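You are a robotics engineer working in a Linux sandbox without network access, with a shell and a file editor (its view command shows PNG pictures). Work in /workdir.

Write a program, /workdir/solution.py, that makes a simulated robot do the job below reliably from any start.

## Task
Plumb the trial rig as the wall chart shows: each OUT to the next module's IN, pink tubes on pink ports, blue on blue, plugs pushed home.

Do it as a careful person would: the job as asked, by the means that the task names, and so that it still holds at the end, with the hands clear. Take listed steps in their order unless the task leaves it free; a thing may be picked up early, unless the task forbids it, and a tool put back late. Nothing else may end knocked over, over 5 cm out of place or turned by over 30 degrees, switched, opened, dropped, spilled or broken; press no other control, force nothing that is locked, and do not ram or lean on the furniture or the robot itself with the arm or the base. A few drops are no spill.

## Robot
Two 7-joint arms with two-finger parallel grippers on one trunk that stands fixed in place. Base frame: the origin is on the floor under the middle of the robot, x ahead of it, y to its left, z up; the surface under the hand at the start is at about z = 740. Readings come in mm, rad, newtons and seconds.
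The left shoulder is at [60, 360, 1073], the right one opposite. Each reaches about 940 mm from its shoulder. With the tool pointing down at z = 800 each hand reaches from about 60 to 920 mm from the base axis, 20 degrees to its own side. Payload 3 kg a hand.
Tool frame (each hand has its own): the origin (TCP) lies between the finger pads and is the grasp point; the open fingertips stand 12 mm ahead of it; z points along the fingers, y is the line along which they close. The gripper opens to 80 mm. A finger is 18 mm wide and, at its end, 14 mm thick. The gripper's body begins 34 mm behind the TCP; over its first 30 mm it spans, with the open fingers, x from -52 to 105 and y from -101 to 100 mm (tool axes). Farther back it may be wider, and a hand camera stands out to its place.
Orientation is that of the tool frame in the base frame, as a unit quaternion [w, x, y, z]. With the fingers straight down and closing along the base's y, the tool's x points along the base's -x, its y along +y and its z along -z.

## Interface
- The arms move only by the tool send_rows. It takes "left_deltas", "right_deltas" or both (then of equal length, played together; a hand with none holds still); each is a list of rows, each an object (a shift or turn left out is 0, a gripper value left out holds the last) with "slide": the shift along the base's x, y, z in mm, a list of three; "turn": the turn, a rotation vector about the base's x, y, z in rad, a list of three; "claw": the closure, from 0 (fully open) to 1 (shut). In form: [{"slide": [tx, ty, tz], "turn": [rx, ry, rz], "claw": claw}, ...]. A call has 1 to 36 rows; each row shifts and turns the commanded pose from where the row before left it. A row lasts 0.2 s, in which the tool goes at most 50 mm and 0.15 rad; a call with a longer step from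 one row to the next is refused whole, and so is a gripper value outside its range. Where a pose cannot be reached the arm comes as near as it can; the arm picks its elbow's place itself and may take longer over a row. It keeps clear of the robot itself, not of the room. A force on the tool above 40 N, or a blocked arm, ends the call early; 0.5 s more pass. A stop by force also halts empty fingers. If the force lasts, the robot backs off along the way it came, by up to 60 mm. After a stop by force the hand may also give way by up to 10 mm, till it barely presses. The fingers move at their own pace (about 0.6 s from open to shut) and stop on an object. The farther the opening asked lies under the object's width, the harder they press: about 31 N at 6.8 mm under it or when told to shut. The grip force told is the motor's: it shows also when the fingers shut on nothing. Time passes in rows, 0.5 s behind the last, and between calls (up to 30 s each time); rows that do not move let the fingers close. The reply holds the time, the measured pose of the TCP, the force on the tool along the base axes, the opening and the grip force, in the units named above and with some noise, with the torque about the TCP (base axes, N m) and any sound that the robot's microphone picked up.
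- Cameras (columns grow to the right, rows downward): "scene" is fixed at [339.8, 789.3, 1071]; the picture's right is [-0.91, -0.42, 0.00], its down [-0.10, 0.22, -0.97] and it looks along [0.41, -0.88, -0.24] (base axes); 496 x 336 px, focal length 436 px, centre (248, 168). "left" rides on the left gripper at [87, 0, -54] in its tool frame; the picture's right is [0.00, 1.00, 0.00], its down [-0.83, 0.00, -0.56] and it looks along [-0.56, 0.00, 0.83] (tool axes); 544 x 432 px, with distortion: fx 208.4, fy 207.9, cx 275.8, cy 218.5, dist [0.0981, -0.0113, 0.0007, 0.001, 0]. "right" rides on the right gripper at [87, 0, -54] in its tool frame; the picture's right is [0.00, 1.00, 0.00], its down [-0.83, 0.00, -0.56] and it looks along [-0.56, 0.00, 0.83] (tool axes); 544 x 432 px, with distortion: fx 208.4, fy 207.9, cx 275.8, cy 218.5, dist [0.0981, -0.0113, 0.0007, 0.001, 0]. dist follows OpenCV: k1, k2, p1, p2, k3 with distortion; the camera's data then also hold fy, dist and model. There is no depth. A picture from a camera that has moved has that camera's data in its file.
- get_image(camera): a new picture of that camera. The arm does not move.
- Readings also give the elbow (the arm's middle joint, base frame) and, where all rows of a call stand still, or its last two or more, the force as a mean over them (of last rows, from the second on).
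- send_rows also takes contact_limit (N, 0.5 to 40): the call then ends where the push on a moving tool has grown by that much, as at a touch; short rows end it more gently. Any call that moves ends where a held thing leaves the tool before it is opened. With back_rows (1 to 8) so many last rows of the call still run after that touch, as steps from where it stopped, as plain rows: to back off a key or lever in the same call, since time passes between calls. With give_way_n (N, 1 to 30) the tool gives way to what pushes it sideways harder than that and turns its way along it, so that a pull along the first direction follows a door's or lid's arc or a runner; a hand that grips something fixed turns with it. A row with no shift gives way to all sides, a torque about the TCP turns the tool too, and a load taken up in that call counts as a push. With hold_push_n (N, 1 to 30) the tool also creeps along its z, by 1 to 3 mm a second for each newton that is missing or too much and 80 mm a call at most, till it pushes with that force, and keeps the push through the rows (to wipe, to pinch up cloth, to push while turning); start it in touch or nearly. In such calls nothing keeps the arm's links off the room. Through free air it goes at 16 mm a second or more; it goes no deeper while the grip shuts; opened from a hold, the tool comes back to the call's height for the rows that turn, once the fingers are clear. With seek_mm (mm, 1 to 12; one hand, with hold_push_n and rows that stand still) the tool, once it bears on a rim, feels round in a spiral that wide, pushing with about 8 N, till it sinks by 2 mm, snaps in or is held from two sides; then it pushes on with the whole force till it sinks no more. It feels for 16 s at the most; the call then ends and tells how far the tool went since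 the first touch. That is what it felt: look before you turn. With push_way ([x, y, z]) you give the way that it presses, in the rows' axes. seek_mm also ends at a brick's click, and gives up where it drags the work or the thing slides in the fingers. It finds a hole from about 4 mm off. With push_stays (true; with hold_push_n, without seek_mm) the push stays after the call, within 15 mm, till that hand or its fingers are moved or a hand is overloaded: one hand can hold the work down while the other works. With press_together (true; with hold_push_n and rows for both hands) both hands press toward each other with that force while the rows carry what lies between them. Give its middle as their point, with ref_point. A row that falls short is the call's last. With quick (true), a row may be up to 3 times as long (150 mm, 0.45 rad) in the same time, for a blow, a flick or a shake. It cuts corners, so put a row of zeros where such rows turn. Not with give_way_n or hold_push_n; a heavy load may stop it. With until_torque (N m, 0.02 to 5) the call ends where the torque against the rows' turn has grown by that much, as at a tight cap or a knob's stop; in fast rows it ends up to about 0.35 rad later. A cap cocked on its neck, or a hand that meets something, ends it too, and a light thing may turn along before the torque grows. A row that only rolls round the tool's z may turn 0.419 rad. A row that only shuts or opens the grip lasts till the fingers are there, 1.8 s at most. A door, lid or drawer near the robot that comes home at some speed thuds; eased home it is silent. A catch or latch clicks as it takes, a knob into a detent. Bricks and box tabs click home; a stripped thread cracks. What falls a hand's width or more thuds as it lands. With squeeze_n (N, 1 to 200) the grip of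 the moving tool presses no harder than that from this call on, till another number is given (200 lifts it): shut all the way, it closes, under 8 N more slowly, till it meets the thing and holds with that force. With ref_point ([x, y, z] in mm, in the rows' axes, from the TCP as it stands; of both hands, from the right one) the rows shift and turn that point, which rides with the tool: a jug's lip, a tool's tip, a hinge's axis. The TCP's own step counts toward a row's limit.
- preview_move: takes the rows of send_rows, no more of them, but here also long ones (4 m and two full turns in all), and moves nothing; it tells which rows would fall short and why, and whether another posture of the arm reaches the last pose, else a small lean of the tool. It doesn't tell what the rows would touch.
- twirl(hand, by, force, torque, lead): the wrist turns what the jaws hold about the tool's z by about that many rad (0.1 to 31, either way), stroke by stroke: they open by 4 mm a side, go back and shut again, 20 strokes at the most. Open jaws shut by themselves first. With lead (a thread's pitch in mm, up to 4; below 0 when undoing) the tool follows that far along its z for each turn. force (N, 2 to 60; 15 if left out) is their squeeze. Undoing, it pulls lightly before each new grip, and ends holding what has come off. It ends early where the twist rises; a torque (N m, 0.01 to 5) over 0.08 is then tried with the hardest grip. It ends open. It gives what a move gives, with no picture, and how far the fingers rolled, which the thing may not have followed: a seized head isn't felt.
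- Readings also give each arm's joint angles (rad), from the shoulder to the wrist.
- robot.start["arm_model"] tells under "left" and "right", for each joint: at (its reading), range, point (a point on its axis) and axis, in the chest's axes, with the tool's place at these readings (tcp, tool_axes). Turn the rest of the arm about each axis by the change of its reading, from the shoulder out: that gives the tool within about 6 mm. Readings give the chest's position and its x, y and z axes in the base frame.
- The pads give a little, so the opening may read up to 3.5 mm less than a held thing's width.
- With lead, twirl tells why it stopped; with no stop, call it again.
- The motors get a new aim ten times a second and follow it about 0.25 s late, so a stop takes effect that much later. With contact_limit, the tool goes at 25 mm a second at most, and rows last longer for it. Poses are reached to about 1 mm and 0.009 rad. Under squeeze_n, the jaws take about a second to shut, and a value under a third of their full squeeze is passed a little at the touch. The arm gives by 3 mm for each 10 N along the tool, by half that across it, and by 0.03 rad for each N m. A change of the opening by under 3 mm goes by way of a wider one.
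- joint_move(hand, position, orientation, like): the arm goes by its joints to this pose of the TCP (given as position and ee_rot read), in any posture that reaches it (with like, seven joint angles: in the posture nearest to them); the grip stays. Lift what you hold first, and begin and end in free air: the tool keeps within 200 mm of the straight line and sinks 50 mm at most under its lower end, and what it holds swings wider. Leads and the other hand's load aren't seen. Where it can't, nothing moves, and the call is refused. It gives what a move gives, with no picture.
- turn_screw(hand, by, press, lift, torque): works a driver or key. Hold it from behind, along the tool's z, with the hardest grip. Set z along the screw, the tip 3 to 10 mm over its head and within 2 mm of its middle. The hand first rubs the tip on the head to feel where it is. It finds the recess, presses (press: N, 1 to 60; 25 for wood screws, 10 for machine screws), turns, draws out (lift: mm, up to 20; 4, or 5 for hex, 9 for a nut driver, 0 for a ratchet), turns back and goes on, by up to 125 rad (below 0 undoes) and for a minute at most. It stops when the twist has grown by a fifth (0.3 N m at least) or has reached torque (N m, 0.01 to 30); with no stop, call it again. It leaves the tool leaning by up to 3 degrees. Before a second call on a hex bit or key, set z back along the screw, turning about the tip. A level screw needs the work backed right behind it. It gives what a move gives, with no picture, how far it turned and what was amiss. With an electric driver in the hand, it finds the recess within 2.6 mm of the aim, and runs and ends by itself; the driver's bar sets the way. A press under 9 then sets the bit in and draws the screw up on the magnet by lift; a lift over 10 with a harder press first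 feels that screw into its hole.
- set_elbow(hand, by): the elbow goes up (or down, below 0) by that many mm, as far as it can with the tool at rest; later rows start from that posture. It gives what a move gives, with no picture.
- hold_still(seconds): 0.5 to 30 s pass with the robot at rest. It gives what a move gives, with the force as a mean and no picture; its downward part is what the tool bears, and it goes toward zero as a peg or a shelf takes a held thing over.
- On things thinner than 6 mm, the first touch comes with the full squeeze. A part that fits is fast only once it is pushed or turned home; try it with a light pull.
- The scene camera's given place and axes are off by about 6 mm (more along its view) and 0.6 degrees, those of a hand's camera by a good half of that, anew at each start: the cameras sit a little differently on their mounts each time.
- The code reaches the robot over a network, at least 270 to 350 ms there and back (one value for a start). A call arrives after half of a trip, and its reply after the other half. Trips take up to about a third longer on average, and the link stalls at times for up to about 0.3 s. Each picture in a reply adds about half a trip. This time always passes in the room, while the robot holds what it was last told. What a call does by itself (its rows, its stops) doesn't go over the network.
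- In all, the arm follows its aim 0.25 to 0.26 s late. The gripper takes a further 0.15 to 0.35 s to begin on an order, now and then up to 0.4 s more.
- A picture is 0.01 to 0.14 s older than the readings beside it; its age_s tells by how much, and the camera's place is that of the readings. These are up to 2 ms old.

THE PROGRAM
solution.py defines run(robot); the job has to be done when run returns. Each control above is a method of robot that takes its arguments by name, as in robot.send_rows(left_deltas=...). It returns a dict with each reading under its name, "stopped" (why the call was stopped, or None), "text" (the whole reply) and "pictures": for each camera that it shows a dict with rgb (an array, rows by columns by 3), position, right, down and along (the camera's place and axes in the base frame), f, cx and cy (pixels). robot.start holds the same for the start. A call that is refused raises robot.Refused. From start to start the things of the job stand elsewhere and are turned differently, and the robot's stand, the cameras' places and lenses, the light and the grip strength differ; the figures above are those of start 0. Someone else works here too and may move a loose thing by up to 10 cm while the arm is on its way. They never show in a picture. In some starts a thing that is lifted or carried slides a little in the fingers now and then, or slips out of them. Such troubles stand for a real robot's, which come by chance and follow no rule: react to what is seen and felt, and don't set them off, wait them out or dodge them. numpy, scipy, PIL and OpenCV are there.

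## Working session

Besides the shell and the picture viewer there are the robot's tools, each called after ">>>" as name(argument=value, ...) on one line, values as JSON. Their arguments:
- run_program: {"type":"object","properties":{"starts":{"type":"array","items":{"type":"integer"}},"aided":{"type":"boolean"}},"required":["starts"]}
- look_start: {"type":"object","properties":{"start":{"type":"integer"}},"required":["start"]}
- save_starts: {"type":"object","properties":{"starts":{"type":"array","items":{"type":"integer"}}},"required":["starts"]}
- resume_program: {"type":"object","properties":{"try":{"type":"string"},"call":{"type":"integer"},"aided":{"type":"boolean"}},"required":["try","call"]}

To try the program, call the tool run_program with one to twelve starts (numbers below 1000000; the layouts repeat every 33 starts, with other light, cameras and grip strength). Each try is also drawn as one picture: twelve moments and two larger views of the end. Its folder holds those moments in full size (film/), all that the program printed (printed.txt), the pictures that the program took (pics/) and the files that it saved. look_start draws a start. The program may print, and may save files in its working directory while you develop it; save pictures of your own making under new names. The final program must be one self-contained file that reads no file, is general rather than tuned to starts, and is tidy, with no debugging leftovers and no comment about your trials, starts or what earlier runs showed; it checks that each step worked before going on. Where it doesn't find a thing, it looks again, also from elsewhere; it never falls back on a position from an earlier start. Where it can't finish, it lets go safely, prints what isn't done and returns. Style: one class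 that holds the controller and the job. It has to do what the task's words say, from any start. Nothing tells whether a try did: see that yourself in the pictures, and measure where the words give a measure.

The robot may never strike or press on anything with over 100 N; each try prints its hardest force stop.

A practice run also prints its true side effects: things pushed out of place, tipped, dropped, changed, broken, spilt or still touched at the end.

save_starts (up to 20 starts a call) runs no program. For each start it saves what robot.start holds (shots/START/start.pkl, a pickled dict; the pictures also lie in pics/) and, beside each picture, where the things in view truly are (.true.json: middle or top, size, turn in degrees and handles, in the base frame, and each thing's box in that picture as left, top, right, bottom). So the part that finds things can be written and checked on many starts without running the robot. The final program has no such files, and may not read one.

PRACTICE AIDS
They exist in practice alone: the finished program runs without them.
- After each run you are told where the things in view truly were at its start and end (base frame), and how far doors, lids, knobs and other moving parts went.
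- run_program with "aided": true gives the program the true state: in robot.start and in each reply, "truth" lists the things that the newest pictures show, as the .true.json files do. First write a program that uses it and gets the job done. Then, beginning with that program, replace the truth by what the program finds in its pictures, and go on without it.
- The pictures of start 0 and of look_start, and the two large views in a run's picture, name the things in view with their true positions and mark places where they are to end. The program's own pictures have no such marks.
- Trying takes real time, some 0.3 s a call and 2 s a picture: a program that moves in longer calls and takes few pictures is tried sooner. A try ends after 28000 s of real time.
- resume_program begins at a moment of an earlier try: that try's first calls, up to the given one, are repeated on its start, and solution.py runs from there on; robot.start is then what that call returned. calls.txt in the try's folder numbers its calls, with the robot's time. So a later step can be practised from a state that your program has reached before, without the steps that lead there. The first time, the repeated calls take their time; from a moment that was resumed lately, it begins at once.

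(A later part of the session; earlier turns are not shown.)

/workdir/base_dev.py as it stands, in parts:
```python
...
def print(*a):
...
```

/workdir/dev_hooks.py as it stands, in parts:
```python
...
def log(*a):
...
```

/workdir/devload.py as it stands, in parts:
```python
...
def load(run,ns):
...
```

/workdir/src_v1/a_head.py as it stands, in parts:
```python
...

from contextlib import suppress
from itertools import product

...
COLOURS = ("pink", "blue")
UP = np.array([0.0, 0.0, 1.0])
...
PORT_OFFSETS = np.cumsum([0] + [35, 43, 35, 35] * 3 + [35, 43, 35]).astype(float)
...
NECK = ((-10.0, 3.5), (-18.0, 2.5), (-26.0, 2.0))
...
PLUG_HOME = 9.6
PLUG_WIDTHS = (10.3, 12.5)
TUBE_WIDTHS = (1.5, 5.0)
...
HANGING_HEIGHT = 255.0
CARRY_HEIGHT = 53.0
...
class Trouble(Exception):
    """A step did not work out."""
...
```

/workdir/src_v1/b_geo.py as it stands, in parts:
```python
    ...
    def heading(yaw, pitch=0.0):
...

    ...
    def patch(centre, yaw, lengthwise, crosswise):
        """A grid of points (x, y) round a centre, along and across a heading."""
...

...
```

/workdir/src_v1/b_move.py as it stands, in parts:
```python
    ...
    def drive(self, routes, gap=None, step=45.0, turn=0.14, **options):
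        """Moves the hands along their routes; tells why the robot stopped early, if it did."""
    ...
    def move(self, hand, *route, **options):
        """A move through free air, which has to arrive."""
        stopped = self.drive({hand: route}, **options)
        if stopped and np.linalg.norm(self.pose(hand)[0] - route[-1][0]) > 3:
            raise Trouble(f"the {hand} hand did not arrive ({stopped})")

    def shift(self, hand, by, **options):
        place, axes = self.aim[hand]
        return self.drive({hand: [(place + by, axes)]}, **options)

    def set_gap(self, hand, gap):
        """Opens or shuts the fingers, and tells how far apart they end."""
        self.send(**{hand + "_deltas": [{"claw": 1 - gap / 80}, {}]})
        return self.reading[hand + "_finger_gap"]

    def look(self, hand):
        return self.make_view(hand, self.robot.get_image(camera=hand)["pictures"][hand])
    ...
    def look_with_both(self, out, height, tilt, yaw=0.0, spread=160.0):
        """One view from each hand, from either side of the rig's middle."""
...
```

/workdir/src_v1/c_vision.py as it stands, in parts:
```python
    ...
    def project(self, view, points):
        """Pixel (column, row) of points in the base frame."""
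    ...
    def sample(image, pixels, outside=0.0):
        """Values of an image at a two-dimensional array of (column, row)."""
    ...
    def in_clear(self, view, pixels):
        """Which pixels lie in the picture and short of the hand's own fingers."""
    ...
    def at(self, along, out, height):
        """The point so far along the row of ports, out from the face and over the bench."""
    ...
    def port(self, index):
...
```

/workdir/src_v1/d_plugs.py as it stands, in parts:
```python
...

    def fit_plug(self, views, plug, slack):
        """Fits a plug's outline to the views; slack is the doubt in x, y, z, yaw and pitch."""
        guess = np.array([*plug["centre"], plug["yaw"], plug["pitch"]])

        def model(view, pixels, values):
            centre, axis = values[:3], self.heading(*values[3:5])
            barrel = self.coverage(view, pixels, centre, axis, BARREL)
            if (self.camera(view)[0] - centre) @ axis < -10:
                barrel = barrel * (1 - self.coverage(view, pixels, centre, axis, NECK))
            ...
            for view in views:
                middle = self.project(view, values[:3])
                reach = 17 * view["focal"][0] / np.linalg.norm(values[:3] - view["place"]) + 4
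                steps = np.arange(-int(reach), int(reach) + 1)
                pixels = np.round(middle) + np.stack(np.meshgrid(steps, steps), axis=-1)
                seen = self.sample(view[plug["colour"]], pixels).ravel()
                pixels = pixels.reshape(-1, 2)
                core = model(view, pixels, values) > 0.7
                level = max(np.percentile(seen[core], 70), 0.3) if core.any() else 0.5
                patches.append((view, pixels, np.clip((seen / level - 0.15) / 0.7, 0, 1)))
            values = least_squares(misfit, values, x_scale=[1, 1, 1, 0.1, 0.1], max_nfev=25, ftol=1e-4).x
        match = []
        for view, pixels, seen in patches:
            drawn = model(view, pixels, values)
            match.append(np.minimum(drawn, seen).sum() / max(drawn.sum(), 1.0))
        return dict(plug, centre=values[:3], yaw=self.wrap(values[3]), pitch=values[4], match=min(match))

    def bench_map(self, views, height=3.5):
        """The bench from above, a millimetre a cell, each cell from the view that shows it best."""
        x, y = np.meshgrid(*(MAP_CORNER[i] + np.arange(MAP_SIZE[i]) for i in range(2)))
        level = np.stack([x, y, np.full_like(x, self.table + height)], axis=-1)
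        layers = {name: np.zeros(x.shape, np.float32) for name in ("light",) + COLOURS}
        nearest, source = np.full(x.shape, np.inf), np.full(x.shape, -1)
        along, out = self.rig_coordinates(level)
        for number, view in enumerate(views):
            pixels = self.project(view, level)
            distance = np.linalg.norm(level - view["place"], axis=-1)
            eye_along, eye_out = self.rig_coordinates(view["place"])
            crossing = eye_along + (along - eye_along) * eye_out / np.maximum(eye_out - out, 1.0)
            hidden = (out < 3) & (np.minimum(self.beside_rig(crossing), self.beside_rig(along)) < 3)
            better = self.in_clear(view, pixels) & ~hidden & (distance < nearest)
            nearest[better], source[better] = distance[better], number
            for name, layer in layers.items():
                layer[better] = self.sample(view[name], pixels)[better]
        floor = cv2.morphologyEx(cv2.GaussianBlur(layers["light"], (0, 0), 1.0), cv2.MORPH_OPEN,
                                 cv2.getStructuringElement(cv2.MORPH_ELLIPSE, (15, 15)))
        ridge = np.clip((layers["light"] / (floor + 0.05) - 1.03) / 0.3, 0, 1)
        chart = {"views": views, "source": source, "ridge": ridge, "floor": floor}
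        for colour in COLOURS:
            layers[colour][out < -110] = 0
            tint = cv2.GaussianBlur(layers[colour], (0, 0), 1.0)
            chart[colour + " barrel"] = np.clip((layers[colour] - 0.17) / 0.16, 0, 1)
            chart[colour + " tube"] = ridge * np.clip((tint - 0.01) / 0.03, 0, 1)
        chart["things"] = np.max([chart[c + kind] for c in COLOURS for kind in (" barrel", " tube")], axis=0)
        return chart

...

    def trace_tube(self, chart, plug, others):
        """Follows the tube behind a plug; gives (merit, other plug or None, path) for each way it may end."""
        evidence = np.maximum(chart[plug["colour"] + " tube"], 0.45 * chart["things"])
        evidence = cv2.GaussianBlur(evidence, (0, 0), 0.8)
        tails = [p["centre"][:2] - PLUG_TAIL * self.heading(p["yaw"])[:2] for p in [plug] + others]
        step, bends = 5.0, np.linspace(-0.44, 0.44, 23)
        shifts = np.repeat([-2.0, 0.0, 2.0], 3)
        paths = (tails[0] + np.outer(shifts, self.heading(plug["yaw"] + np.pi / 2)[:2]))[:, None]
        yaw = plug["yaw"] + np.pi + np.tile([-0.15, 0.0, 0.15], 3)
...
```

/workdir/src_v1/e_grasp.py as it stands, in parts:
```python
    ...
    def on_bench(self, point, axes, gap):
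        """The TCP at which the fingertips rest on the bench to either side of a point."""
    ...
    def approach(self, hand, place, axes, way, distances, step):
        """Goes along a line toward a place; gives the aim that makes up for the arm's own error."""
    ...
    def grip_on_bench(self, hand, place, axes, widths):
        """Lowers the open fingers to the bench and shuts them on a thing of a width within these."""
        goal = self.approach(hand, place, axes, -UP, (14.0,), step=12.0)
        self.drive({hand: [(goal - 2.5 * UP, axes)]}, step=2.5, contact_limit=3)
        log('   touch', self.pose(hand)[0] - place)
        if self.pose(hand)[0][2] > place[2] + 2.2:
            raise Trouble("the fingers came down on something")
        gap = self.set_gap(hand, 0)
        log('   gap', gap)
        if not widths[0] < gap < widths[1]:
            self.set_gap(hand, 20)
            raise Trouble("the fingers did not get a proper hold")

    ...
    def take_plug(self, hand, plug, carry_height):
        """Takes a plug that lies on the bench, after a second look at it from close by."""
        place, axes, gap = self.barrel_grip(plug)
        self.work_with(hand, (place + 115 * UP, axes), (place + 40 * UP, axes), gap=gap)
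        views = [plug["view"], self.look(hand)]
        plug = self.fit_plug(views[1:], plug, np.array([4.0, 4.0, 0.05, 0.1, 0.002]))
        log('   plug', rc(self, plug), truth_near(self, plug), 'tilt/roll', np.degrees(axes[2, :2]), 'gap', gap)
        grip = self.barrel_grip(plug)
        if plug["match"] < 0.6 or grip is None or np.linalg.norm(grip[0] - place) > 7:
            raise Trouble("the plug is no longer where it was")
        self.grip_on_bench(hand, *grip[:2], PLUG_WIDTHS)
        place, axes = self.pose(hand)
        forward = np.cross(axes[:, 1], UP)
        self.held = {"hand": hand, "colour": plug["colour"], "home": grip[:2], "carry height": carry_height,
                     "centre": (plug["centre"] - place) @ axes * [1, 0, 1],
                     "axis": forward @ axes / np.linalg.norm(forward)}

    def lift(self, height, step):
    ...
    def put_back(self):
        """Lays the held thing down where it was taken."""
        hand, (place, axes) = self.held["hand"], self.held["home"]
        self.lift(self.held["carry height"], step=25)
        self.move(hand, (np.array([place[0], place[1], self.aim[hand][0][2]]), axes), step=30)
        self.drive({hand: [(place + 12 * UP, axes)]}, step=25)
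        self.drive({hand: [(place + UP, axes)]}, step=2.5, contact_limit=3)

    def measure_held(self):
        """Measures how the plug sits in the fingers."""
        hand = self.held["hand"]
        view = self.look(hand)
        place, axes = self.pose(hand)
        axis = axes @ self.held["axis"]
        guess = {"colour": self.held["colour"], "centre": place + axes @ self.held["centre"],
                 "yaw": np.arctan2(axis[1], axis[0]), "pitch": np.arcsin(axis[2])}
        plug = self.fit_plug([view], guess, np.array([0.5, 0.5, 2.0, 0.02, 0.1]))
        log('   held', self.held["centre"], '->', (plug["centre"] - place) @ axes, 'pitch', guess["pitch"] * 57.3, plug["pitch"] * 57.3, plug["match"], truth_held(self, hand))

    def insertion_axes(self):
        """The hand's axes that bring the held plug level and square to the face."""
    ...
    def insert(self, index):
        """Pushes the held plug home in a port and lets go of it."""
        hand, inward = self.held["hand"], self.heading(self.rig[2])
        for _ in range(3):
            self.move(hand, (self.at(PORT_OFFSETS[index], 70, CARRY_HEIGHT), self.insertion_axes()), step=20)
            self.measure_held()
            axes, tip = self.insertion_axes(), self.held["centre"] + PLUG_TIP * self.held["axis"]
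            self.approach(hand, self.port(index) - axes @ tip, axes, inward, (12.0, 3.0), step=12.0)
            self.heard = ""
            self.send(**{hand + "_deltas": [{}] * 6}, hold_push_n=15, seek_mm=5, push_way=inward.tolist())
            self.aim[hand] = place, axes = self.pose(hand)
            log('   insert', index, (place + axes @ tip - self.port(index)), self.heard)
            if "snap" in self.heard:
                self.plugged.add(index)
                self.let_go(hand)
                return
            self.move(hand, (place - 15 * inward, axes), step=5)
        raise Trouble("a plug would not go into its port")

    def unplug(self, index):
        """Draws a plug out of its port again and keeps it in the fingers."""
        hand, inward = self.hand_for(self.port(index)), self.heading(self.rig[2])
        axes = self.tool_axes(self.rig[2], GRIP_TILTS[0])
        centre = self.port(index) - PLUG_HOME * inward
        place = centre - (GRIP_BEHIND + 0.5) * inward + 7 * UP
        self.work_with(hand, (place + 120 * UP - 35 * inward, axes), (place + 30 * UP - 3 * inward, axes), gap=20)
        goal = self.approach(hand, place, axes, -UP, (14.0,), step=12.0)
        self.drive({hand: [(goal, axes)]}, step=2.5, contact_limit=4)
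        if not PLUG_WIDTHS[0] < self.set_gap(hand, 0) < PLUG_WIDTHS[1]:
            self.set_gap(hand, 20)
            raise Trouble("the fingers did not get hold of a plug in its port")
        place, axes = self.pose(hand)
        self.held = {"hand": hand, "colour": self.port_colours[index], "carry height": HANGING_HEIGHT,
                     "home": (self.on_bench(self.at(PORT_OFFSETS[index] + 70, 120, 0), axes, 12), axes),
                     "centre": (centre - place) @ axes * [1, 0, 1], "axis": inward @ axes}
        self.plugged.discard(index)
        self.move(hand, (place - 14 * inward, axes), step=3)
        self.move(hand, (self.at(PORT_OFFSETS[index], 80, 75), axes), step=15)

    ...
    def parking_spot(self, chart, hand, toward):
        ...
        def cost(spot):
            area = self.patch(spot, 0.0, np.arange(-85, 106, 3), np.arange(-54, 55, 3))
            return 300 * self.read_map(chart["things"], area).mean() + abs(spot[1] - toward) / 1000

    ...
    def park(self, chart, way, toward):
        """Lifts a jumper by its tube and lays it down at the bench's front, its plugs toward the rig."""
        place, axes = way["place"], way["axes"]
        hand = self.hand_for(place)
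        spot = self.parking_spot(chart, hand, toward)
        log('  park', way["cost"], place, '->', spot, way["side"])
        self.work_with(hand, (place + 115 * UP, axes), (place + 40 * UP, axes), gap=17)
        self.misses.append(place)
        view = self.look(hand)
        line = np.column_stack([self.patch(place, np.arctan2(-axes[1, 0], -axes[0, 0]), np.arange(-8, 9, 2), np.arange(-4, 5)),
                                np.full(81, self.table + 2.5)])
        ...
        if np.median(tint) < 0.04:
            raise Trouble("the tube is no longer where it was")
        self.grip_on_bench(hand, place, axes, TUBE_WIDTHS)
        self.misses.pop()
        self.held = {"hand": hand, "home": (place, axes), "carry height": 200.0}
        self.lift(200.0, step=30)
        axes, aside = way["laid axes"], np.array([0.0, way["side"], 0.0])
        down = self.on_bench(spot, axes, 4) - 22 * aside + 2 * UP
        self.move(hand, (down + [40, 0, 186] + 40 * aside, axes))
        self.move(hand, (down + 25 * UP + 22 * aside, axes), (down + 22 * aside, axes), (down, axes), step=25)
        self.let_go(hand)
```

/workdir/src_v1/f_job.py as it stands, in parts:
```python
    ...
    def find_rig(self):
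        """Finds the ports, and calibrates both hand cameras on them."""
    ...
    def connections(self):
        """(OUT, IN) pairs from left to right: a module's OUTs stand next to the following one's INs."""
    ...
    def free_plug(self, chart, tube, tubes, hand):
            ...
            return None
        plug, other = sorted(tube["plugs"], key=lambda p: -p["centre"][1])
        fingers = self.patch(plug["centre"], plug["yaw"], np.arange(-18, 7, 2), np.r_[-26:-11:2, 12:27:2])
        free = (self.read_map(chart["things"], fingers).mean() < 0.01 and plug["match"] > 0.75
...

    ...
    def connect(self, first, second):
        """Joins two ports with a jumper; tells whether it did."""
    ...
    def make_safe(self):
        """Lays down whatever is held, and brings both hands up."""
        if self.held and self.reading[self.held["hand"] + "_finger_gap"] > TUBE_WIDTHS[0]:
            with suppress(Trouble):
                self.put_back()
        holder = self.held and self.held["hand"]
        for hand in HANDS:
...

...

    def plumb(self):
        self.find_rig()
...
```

View /workdir/view/a.png

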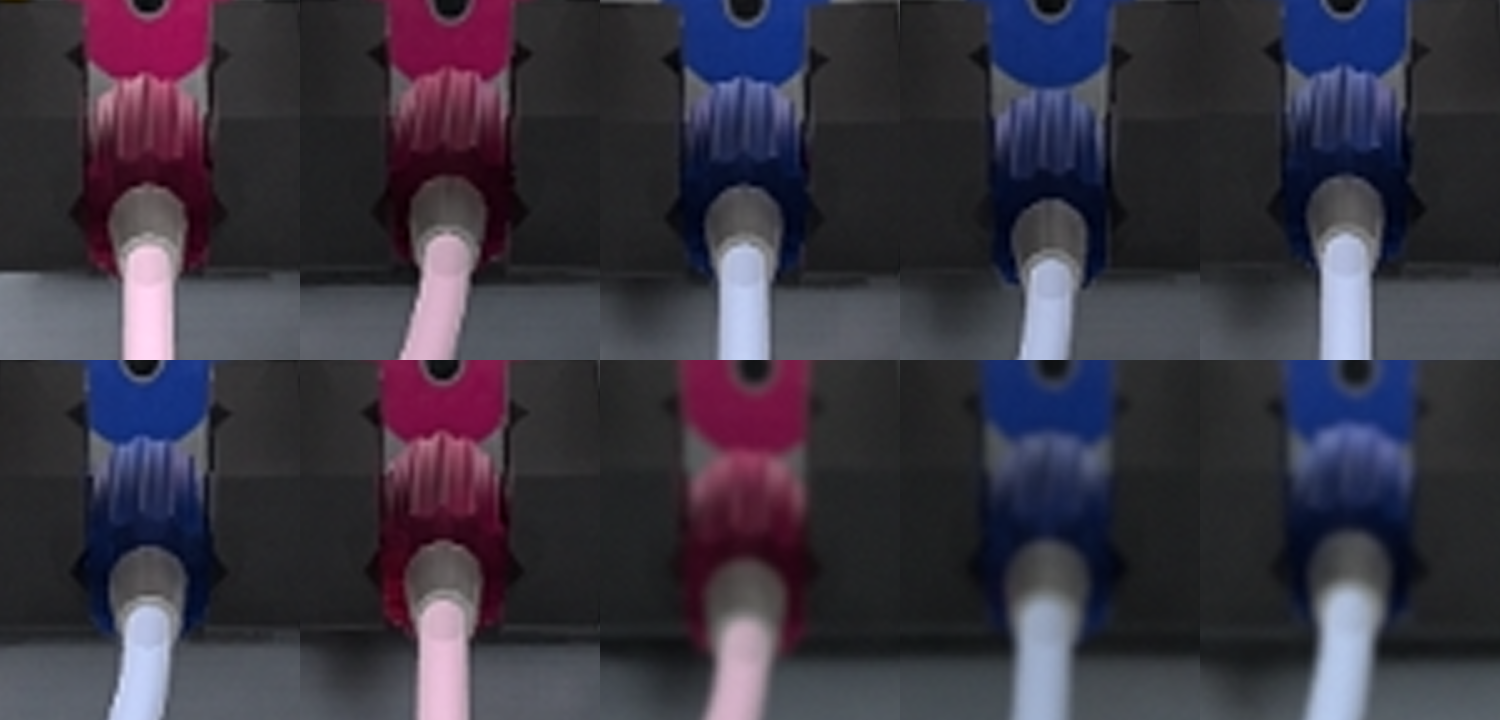

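```bash
cd /workdir; python3 - <<'E'
s=open('src/d_plugs.py').read()
old=s[s.index('        floor = cv2.morphologyEx('):s.index('        chart["things"]')]
new='''        smooth = {name: cv2.GaussianBlur(layer, (0, 0), 1.0) for name, layer in layers.items()}
        floor = cv2.morphologyEx(smooth["light"], cv2.MORPH_OPEN, cv2.getStructuringElement(cv2.MORPH_ELLIPSE, (15, 15)))
        ridge = np.clip((smooth["light"] / (floor + 0.05) - 1.02) / 0.25, 0, 1)
        pinkness = np.clip((smooth["pink"] - 0.01) / 0.03, 0, 1)
        chart = {"views": views, "source": source, "ridge": ridge, "floor": floor, "pink tube": ridge * pinkness,
                 "blue tube": ridge * (1 - pinkness) * np.clip((smooth["blue"] + 0.025) / 0.025, 0, 1)}
        for colour in COLOURS:
            chart[colour + " barrel"] = np.clip((layers[colour] - 0.17) / 0.16, 0, 1)
'''
s=s.replace(old,new)
s=s.replace("better = self.in_clear(view, pixels) & ~hidden & (distance < nearest)","better = self.in_clear(view, pixels) & ~hidden & (out > -110) & (distance < nearest)")
s=s.replace('''    def fit_plug(self, views, plug, slack):''','''    def fit_plug(self, views, plug, slack, full_colour=None):''')
s=s.replace('''level = max(np.percentile(seen[core], 70), 0.3) if core.any() else 0.5''','''level = full_colour or (max(np.percentile(seen[core], 70), 0.3) if core.any() else 0.5)''')
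s=s.replace('''    def trace_tube(self''','''    def barrel_end(self, view, index):
        """How far from the face the barrel of the plug in a port ends, or None if there is no plug."""
        inward = self.heading(self.rig[2])
        toward_eye = view["place"] - self.port(index)
        toward_eye -= (toward_eye @ inward) * inward
        outs = np.arange(12.0, 34.0, 0.25)
        line = self.port(index) + NECK[0][1] * toward_eye / np.linalg.norm(toward_eye) - np.outer(outs, inward)
        profile = self.sample(view[self.port_colours[index]], self.project(view, line)[None])[0]
        level = np.median(profile[outs < 17])
        return outs[np.argmax(np.append(profile[:-1], 0) < level / 2)] if level > 0.25 else None

    def tube_is_at(self, view, place, yaw):
        """Whether a tube runs through this place on the bench."""
        aside = np.arange(-12.0, 12.1, 0.5)
        grid = self.patch(place, yaw, (-6, -3, 0, 3, 6), aside).reshape(len(aside), -1, 2)
        pixels = self.project(view, np.dstack([grid, np.full(grid.shape[:2], self.table + 2.5)]))
        profile = self.sample(view["light"], pixels).mean(1)
        log('   ridge', profile[np.abs(aside) < 4].max() / np.percentile(profile, 30), aside[profile.argmax()])
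        return profile[np.abs(aside) < 4].max() > 1.15 * np.percentile(profile, 30)

    def trace_tube(self''')
open('src/d_plugs.py','w').write(s)

s=open('src/b_move.py').read()
s=s.replace('''        stopped = self.drive({hand: route}, **options)
        if stopped and''','''        stopped = self.drive({hand: route}, **options)
        if self.held and not self.held["widths"][0] - 1 < self.gap(self.held["hand"]) < self.held["widths"][1] + 1:
            raise Trouble("the jumper slipped in the fingers")
        if stopped and''')
s=s.replace('''    def shift(self, hand, by, **options):
        place, axes = self.aim[hand]
        return self.drive({hand: [(place + by, axes)]}, **options)

''','')
s=s.replace('''        return self.reading[hand + "_finger_gap"]

''','''        return self.gap(hand)

    def gap(self, hand):
        return self.reading[hand + "_finger_gap"]

''')
open('src/b_move.py','w').write(s)

s=open('src/e_grasp.py').read()
s=s.replace('''        self.drive({hand: [(goal - 2.5 * UP, axes)]}, step=2.5, contact_limit=3)
''','''        descent = [(goal + height * UP, axes) for height in (10.0, 6.0, 3.0, 1.5, 0.5, -0.4, -1.2)]
        self.drive({hand: descent}, step=3.0, contact_limit=3)
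''')
s=s.replace('''        self.held = {"hand": hand, "colour": plug["colour"], "home": grip[:2], "carry height": carry_height,
''','''        self.held = {"hand": hand, "widths": PLUG_WIDTHS, "home": grip[:2], "carry height": carry_height, "colour": plug["colour"],
''')
s=s.replace('''self.held = {"hand": hand, "colour": self.port_colours[index], "carry height": HANGING_HEIGHT,''','''self.held = {"hand": hand, "widths": PLUG_WIDTHS, "carry height": HANGING_HEIGHT, "colour": self.port_colours[index],''')
s=s.replace('''self.held = {"hand": hand, "home": (place, axes), "carry height": 200.0}''','''self.held = {"hand": hand, "widths": TUBE_WIDTHS, "home": (place, axes), "carry height": 200.0}''')
s=s.replace('''        self.lift(self.held["carry height"], step=25)
        self.move(hand, (np.array([place[0], place[1], self.aim[hand][0][2]]), axes), step=30)
        self.drive({hand: [(place + 12 * UP, axes)]}, step=25)
        self.drive({hand: [(place + UP, axes)]}, step=2.5, contact_limit=3)
''','''        here, level = self.aim[hand], self.table + self.held["carry height"]
        route = [(np.append(here[0][:2], level), here[1]), (np.append(place[:2], level), axes), (place + 14 * UP, axes)]
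        if not self.drive({hand: route}, step=25):
            self.drive({hand: [(place + 2 * UP, axes)]}, step=2.0, contact_limit=3)
''')
s=s.replace("np.array([0.5, 0.5, 2.0, 0.02, 0.1]))","np.array([0.5, 0.5, 2.0, 0.02, 0.1]), full_colour=0.25)")
s=s.replace('''(self.at(PORT_OFFSETS[index], 70, CARRY_HEIGHT), self.insertion_axes()), step=20)''','''(self.at(PORT_OFFSETS[index], 75, 39), self.insertion_axes()), step=20)''')
s=s.replace('''            self.approach(hand, self.port(index) - axes @ tip, axes, inward, (12.0, 3.0), step=12.0)
''','''            place = self.port(index) - axes @ tip
            self.move(hand, (place - 40 * inward, axes), (place - 12 * inward, axes), step=15)
            self.approach(hand, place, axes, inward, (3.0,), step=5.0)
''')
old=s[s.index("        view = self.look(hand)\n        line ="):s.index("            raise Trouble(\"the tube is no longer")]
s=s.replace(old,'''        if not self.tube_is_at(self.look(hand), place, np.arctan2(-axes[1, 0], -axes[0, 0])):
''')
s=s.replace('''        down = self.on_bench(spot, axes, 4) - 22 * aside + 2 * UP
        self.move(hand, (down + [40, 0, 186] + 40 * aside, axes))
        self.move(hand, (down + 25 * UP + 22 * aside, axes), (down + 22 * aside, axes), (down, axes), step=25)
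''','''        down = self.on_bench(spot, axes, 4) - 25 * aside + 2 * UP
        self.move(hand, (down + [30, 0, 186] + 60 * aside, axes))
        self.move(hand, (down + [15, 0, 100] + 60 * aside, axes), (down + 20 * UP + 15 * aside, axes), (down, axes), step=25)
''')
s=s.replace("np.arange(-54, 55, 3)","np.arange(-57, 58, 3)")
open('src/e_grasp.py','w').write(s)

s=open('src/f_job.py').read()
s=s.replace("np.r_[-26:-11:2, 12:27:2]","np.r_[-24:-11:2, 12:25:2]")
s=s.replace('''        if self.held and self.reading[self.held["hand"] + "_finger_gap"] > TUBE_WIDTHS[0]:
            with suppress(Trouble):
                self.put_back()
''','''        if self.held and self.gap(self.held["hand"]) > TUBE_WIDTHS[0]:
            self.put_back()
''')
s=s[:s.index("    def plumb(self)")]+'''    def inspect(self):
        """Looks at every plug in the rig; forgets those that are gone, and gives those that stand proud."""
        views = self.look_with_both(110, 230, -0.1, spread=150)
        ends = {i: self.barrel_end(views[int(i >= len(PORT_OFFSETS) / 2)], i) for i in self.plugged}
        log('  ends', [ends[i] and round(float(ends[i]), 1) for i in sorted(ends)])
        self.plugged = {i for i in ends if ends[i] is not None}
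        return [i for i in self.plugged if ends[i] > PLUG_HOME + 12.5]

    def plumb(self):
        self.find_rig()
        for first, second in self.connections():
            log('CONNECT', first, second)
            self.connect(first, second)
        self.inspect()
        log('DONE', sorted(self.plugged))
'''
open('src/f_job.py','w').write(s)
s=open('src/a_head.py').read()
s=s.replace("from contextlib import suppress\n","")
open('src/a_head.py','w').write(s)
E
python3 build.py dev_hooks.py dev_run.py; python3 sv.py 014_start2 2,6,10,27 >/dev/null; python3 - <<'E'
from devload import *
for s in range(3):
    ns=[int(l.split()[0][1:]) for l in open(f'runs/014_start{s}/log.txt') if ' img ' in l]
    p,V=load(f'014_start{s}',ns[-2:])
    print([p.barrel_end(V[int(i>=8)],i).item() for i in range(16)])
    p,V=load(f'014_start{s}',ns[8:10]); p.port_colours=[dict(p='pink',b='blue')[c] for c in 'pbpbbpbppbbpbpbp']
    print([p.barrel_end(V[int(i>=8)],i) for i in range(16)])
E
```

```text
[20.0, 20.0, 20.0, 20.0, 20.0, 20.0, 20.0, 20.0, 19.5, 19.5, 19.5, 19.5, 19.5, 19.25, 19.5, 19.25]
[None, None, None, None, None, None, None, None, None, None, None, None, None, None, None, None]
[19.75, 19.75, 20.0, 19.75, 19.5, 19.75, 19.5, 19.75, 19.75, 20.0, 20.25, 20.25, 20.0, 20.25, 19.75, 19.5]
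[None, None, None, None, None, None, None, None, None, None, None, None, None, None, None, None]
[20.0, 20.0, 20.25, 20.25, 20.0, 19.75, 20.0, 20.25, 19.5, 19.5, 19.75, 19.5, 19.5, 19.5, 19.5, 19.5]
[None, None, None, None, None, None, None, None, None, None, None, None, None, None, None, None]
```

View /workdir/view/a.png

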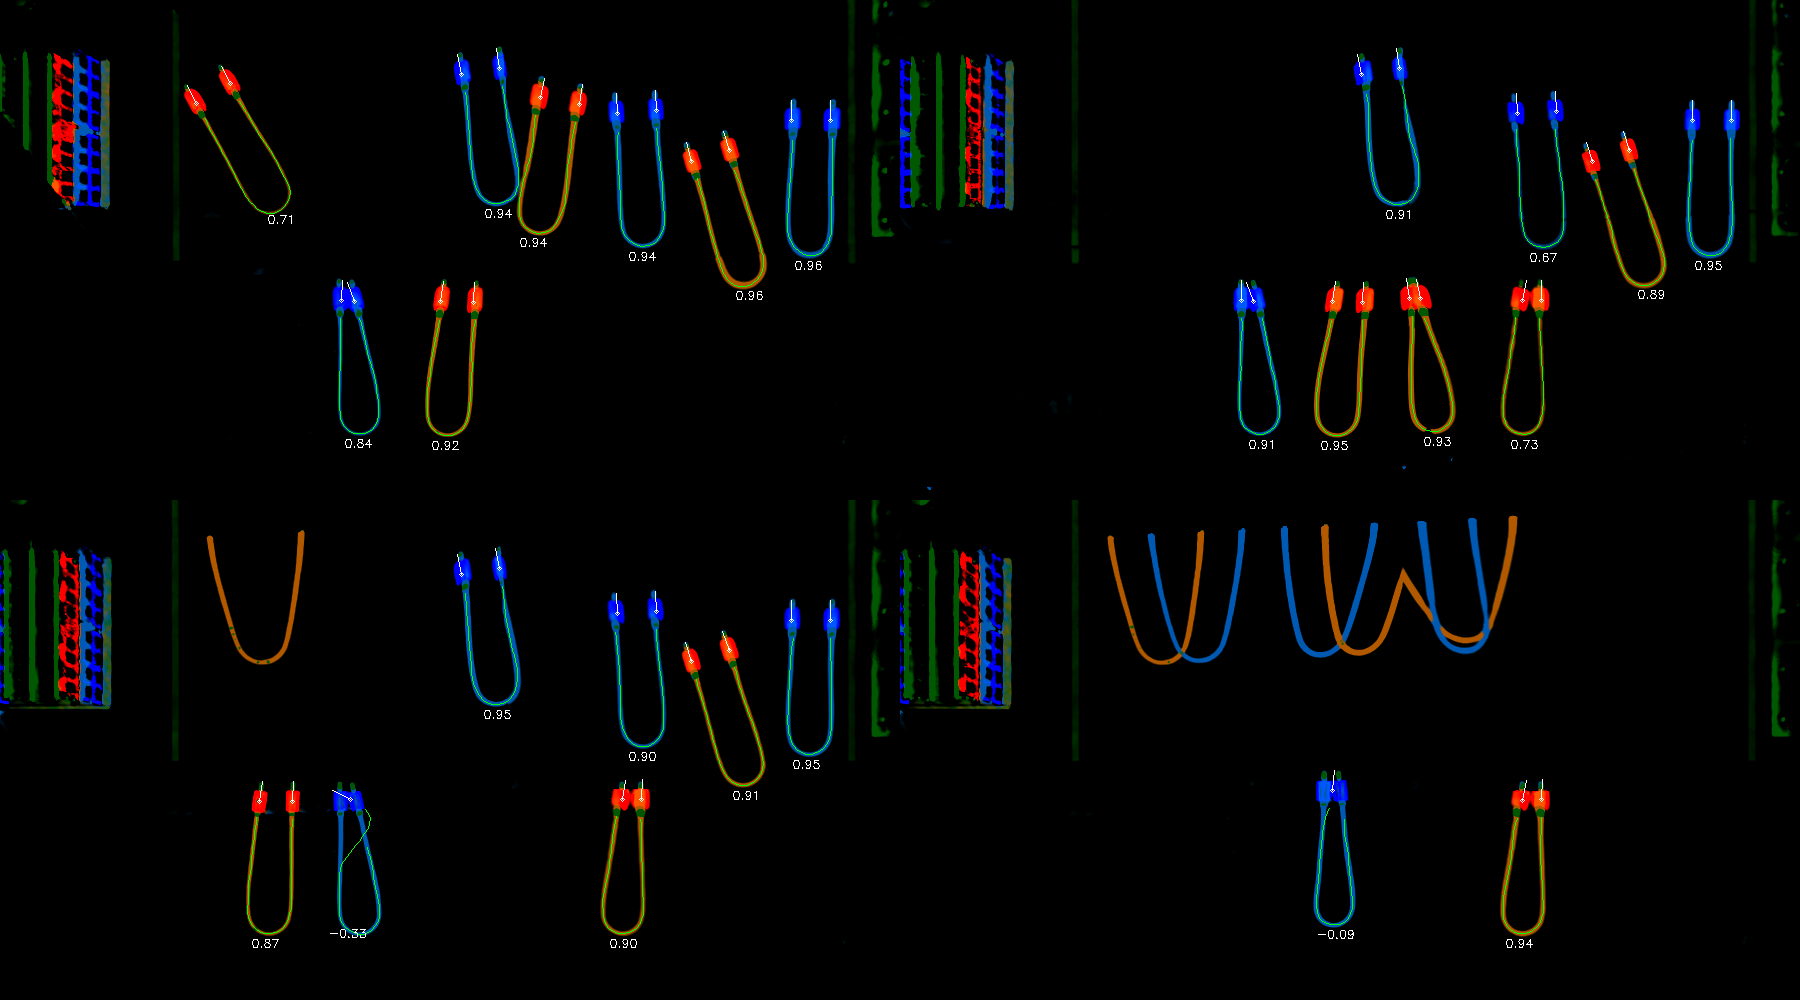

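```bash
cd /workdir && ls && wc -l src/* && cat build.py && cat src/a_head.py src/b_geo.py src/b_move.py
```

```text
base_dev.py
build.py
common.py
core.py
dbg.py
dev_hooks.py
dev_run.py
dev_state.py
devload.py
exp1.py
exp2.py
exp3.py
exp4.py
last.sh
mkstate.py
mont.py
pics
rigs.pkl
runs
shots
solution.py
src
src_v1
start0
sv.py
t1.py
t2.py
t3.py
t4.py
t5.py
tools_view.py
view
   85 src/a_head.py
   33 src/b_geo.py
   74 src/b_move.py
  173 src/c_vision.py
  195 src/d_plugs.py
  191 src/e_grasp.py
  176 src/f_job.py
  927 total
import glob,sys,re
src=''.join(open(p).read() for p in sorted(glob.glob('/workdir/src/*.py')))
clean=''.join(l for l in src.splitlines(True) if not re.match(r'\s*log\(',l))
open('/workdir/core.py','w').write(clean)
if sys.argv[1:]==['final']:
    open('/workdir/solution.py','w').write(clean+open('/workdir/tail.py').read())
elif len(sys.argv)>1:
    open('/workdir/solution.py','w').write(src+''.join(open(p).read() for p in sys.argv[1:]))
"""Plumbs the trial rig: each OUT to the next module's IN, colour on colour."""

from itertools import product

import cv2
import numpy as np
from scipy import ndimage
from scipy.optimize import least_squares
from scipy.spatial.distance import cdist
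from scipy.spatial.transform import Rotation

HANDS = ("left", "right")
COLOURS = ("pink", "blue")
UP = np.array([0.0, 0.0, 1.0])

# The rig (mm): its ports stand in one row on the upright front face.
PORT_OFFSETS = np.cumsum([0] + [35, 43, 35, 35] * 3 + [35, 43, 35]).astype(float)
PORT_HEIGHT = 45.3
PORT_RADIUS = 12.0
RIG_HEIGHT = 89.0
RIG_FITTINGS = (35.0, 180.0)
RIG_OVERHANG = 22.0

# A jumper (mm): outlines are (place along the plug from the barrel's middle, radius).
BARREL = ((10.0, 6.3), (-10.0, 6.3))
NECK = ((-10.0, 3.5), (-18.0, 2.5), (-26.0, 2.0))
PLUG_RADIUS = 6.2
PLUG_TIP = 18.5
PLUG_TAIL = 18.0
PLUG_HOME = 9.6
PLUG_WIDTHS = (10.3, 12.5)
TUBE_WIDTHS = (1.5, 5.0)
TUBE_LENGTH = 255.0
RING = np.linspace(0, 2 * np.pi, 16, endpoint=False)

# The stretch of bench that is mapped (mm, base frame).
MAP_CORNER = np.array([270.0, -520.0])
MAP_SIZE = (620, 1040)

# The hand (mm, tool axes).
CAMERA_MOUNT = np.array([86.56, 0.0, -54.39])
FINGERTIPS_IN_CAMERA = np.array([0.0, 26.8, 98.5])
HAND_BOXES = (((-9, 9), (-28, 28), (-34, 12)), ((-18, 18), (-101, 101), (-100, -34)),
              ((-52, -18), (-21, 21), (-82, -40)), ((18, 105), (-25, 25), (-90, -47)),
              ((-50, 50), (-50, 50), (-220, -100)))
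HAND_POINTS = np.vstack([np.stack(np.meshgrid(*(np.linspace(*span, 9) for span in box)), -1).reshape(-1, 3)
                         for box in HAND_BOXES])

# Ways of working (mm, rad).
GRIP_BEHIND = 6.5
GRIP_TILTS = (0.23, 0.35, 0.45)
HANGING_HEIGHT = 255.0
CARRY_HEIGHT = 53.0
WORKING_DEPTH = 190.0
PARKING_X = 400.0
CROSS_REACH = 220.0
SURVEYS = ((185, 165), (150, 260), (220, 215))


class Trouble(Exception):
    """A step did not work out."""


class Plumber:
    """The controller and the job."""

    def __init__(self, robot):
        self.robot = robot
        self.reading = robot.start
        self.aim = {hand: self.pose(hand) for hand in HANDS}
        self.mount = {hand: np.zeros(6) for hand in HANDS}
        self.camera_bias = {}
        for hand in HANDS:
            place, axes = self.pose(hand)
            given = np.asarray(robot.start["pictures"][hand]["position"], float)
            self.camera_bias[hand] = given - place - axes @ CAMERA_MOUNT
        self.heard = ""
        self.rig = np.array([770.0, PORT_OFFSETS[-1] / 2, 0.0])
        self.table = 740.0
        self.port_colours = []
        self.plugged = set()
        self.held = None
        self.misses = []
        self.variant = 0

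    # ------------------------------------------------------------------ geometry

    @staticmethod
    def heading(yaw, pitch=0.0):
        return np.array([np.cos(yaw) * np.cos(pitch), np.sin(yaw) * np.cos(pitch), np.sin(pitch)])

    @staticmethod
    def wrap(angle):
        return (angle + np.pi) % (2 * np.pi) - np.pi

    @staticmethod
    def tool_axes(yaw, tilt, roll=0.0):
        """Fingers down and leaning forward by tilt, with the camera behind them."""
        return Rotation.from_euler("ZXY", [yaw, roll, -tilt]).as_matrix() @ np.diag([-1.0, 1.0, -1.0])

    @staticmethod
    def patch(centre, yaw, lengthwise, crosswise):
        """A grid of points (x, y) round a centre, along and across a heading."""
        offsets = np.stack(np.meshgrid(lengthwise, crosswise), axis=-1).reshape(-1, 2)
        return centre[:2] + offsets @ np.array([[np.cos(yaw), np.sin(yaw)], [-np.sin(yaw), np.cos(yaw)]])

    @staticmethod
    def hand_for(point):
        return "left" if point[1] > 0 else "right"

    @staticmethod
    def reaches(hand, y):
        return (y if hand == "left" else -y) > -CROSS_REACH

    def pose(self, hand):
        w, x, y, z = self.reading[hand + "_ee_rot"]
        return np.array(self.reading[hand + "_position"], float), Rotation.from_quat([x, y, z, w]).as_matrix()

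    # ------------------------------------------------------------------ moving

    def rows_to(self, hand, route, step, turn):
        """Rows that take the hand's aim through the route's (place, axes), easing in and out."""
        rows = []
        for place, axes in route:
            shift = place - self.aim[hand][0]
            spin = Rotation.from_matrix(axes @ self.aim[hand][1].T).as_rotvec()
            need = max(np.linalg.norm(shift) / step, np.linalg.norm(spin) / turn, 1e-3)
            shares = np.ones(int(np.ceil(need)))
            if len(shares) > 2:
                shares = np.concatenate([[0.4], shares, [0.6, 0.25]])
            rows += [{"slide": (shift * s).tolist(), "turn": (spin * s).tolist()} for s in shares / shares.sum()]
            self.aim[hand] = (np.array(place, float), axes)
        return rows

    def send(self, **call):
        self.reading = self.robot.send_rows(**call)
        self.heard += "".join(t for t in self.reading["text"].splitlines() if t.startswith("heard"))

    def drive(self, routes, gap=None, step=45.0, turn=0.14, **options):
        """Moves the hands along their routes; tells why the robot stopped early, if it did."""
        rows = {hand: self.rows_to(hand, route, step, turn) for hand, route in routes.items()}
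        length = max(len(r) for r in rows.values())
        for hand in rows:
            rows[hand] += [{} for _ in range(length - len(rows[hand]))]
            if gap is not None:
                rows[hand][0]["claw"] = 1 - gap / 80
        for first in range(0, length, 36):
            batch = {hand + "_deltas": r[first:first + 36] for hand, r in rows.items()}
            self.send(**batch, **options)
            if self.reading["stopped"]:
                break
        stopped = self.reading["stopped"]
        if not stopped and "out of reach" in self.reading["text"]:
            stopped = "out of reach"
        if stopped:
            for hand in routes:
                place, axes = self.pose(hand)
                kept = Rotation.from_matrix(axes @ self.aim[hand][1].T).magnitude() < 0.012
                self.aim[hand] = (place, self.aim[hand][1] if kept else axes)
        return stopped

    def move(self, hand, *route, **options):
        """A move through free air, which has to arrive."""
        stopped = self.drive({hand: route}, **options)
        if self.held and not self.held["widths"][0] - 1 < self.gap(self.held["hand"]) < self.held["widths"][1] + 1:
            raise Trouble("the jumper slipped in the fingers")
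        if stopped and np.linalg.norm(self.pose(hand)[0] - route[-1][0]) > 3:
            raise Trouble(f"the {hand} hand did not arrive ({stopped})")

    def set_gap(self, hand, gap):
        """Opens or shuts the fingers, and tells how far apart they end."""
        self.send(**{hand + "_deltas": [{"claw": 1 - gap / 80}, {}]})
        return self.gap(hand)

    def gap(self, hand):
        return self.reading[hand + "_finger_gap"]

    def look(self, hand):
        return self.make_view(hand, self.robot.get_image(camera=hand)["pictures"][hand])

    def viewpoint(self, along, out, height, tilt, yaw=0.0):
        """The hand's pose that puts its camera at this place before the rig."""
        axes = self.tool_axes(self.rig[2] + yaw, tilt)
        return self.at(along, out, height) - axes @ CAMERA_MOUNT, axes

    def look_with_both(self, out, height, tilt, yaw=0.0, spread=160.0):
        """One view from each hand, from either side of the rig's middle."""
        middle = PORT_OFFSETS[-1] / 2
        self.drive({hand: [self.viewpoint(middle + side * spread, out, height, tilt, side * yaw)]
                    for hand, side in zip(HANDS, (-1, 1))}, gap=80)
        return [self.look(hand) for hand in HANDS]
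```

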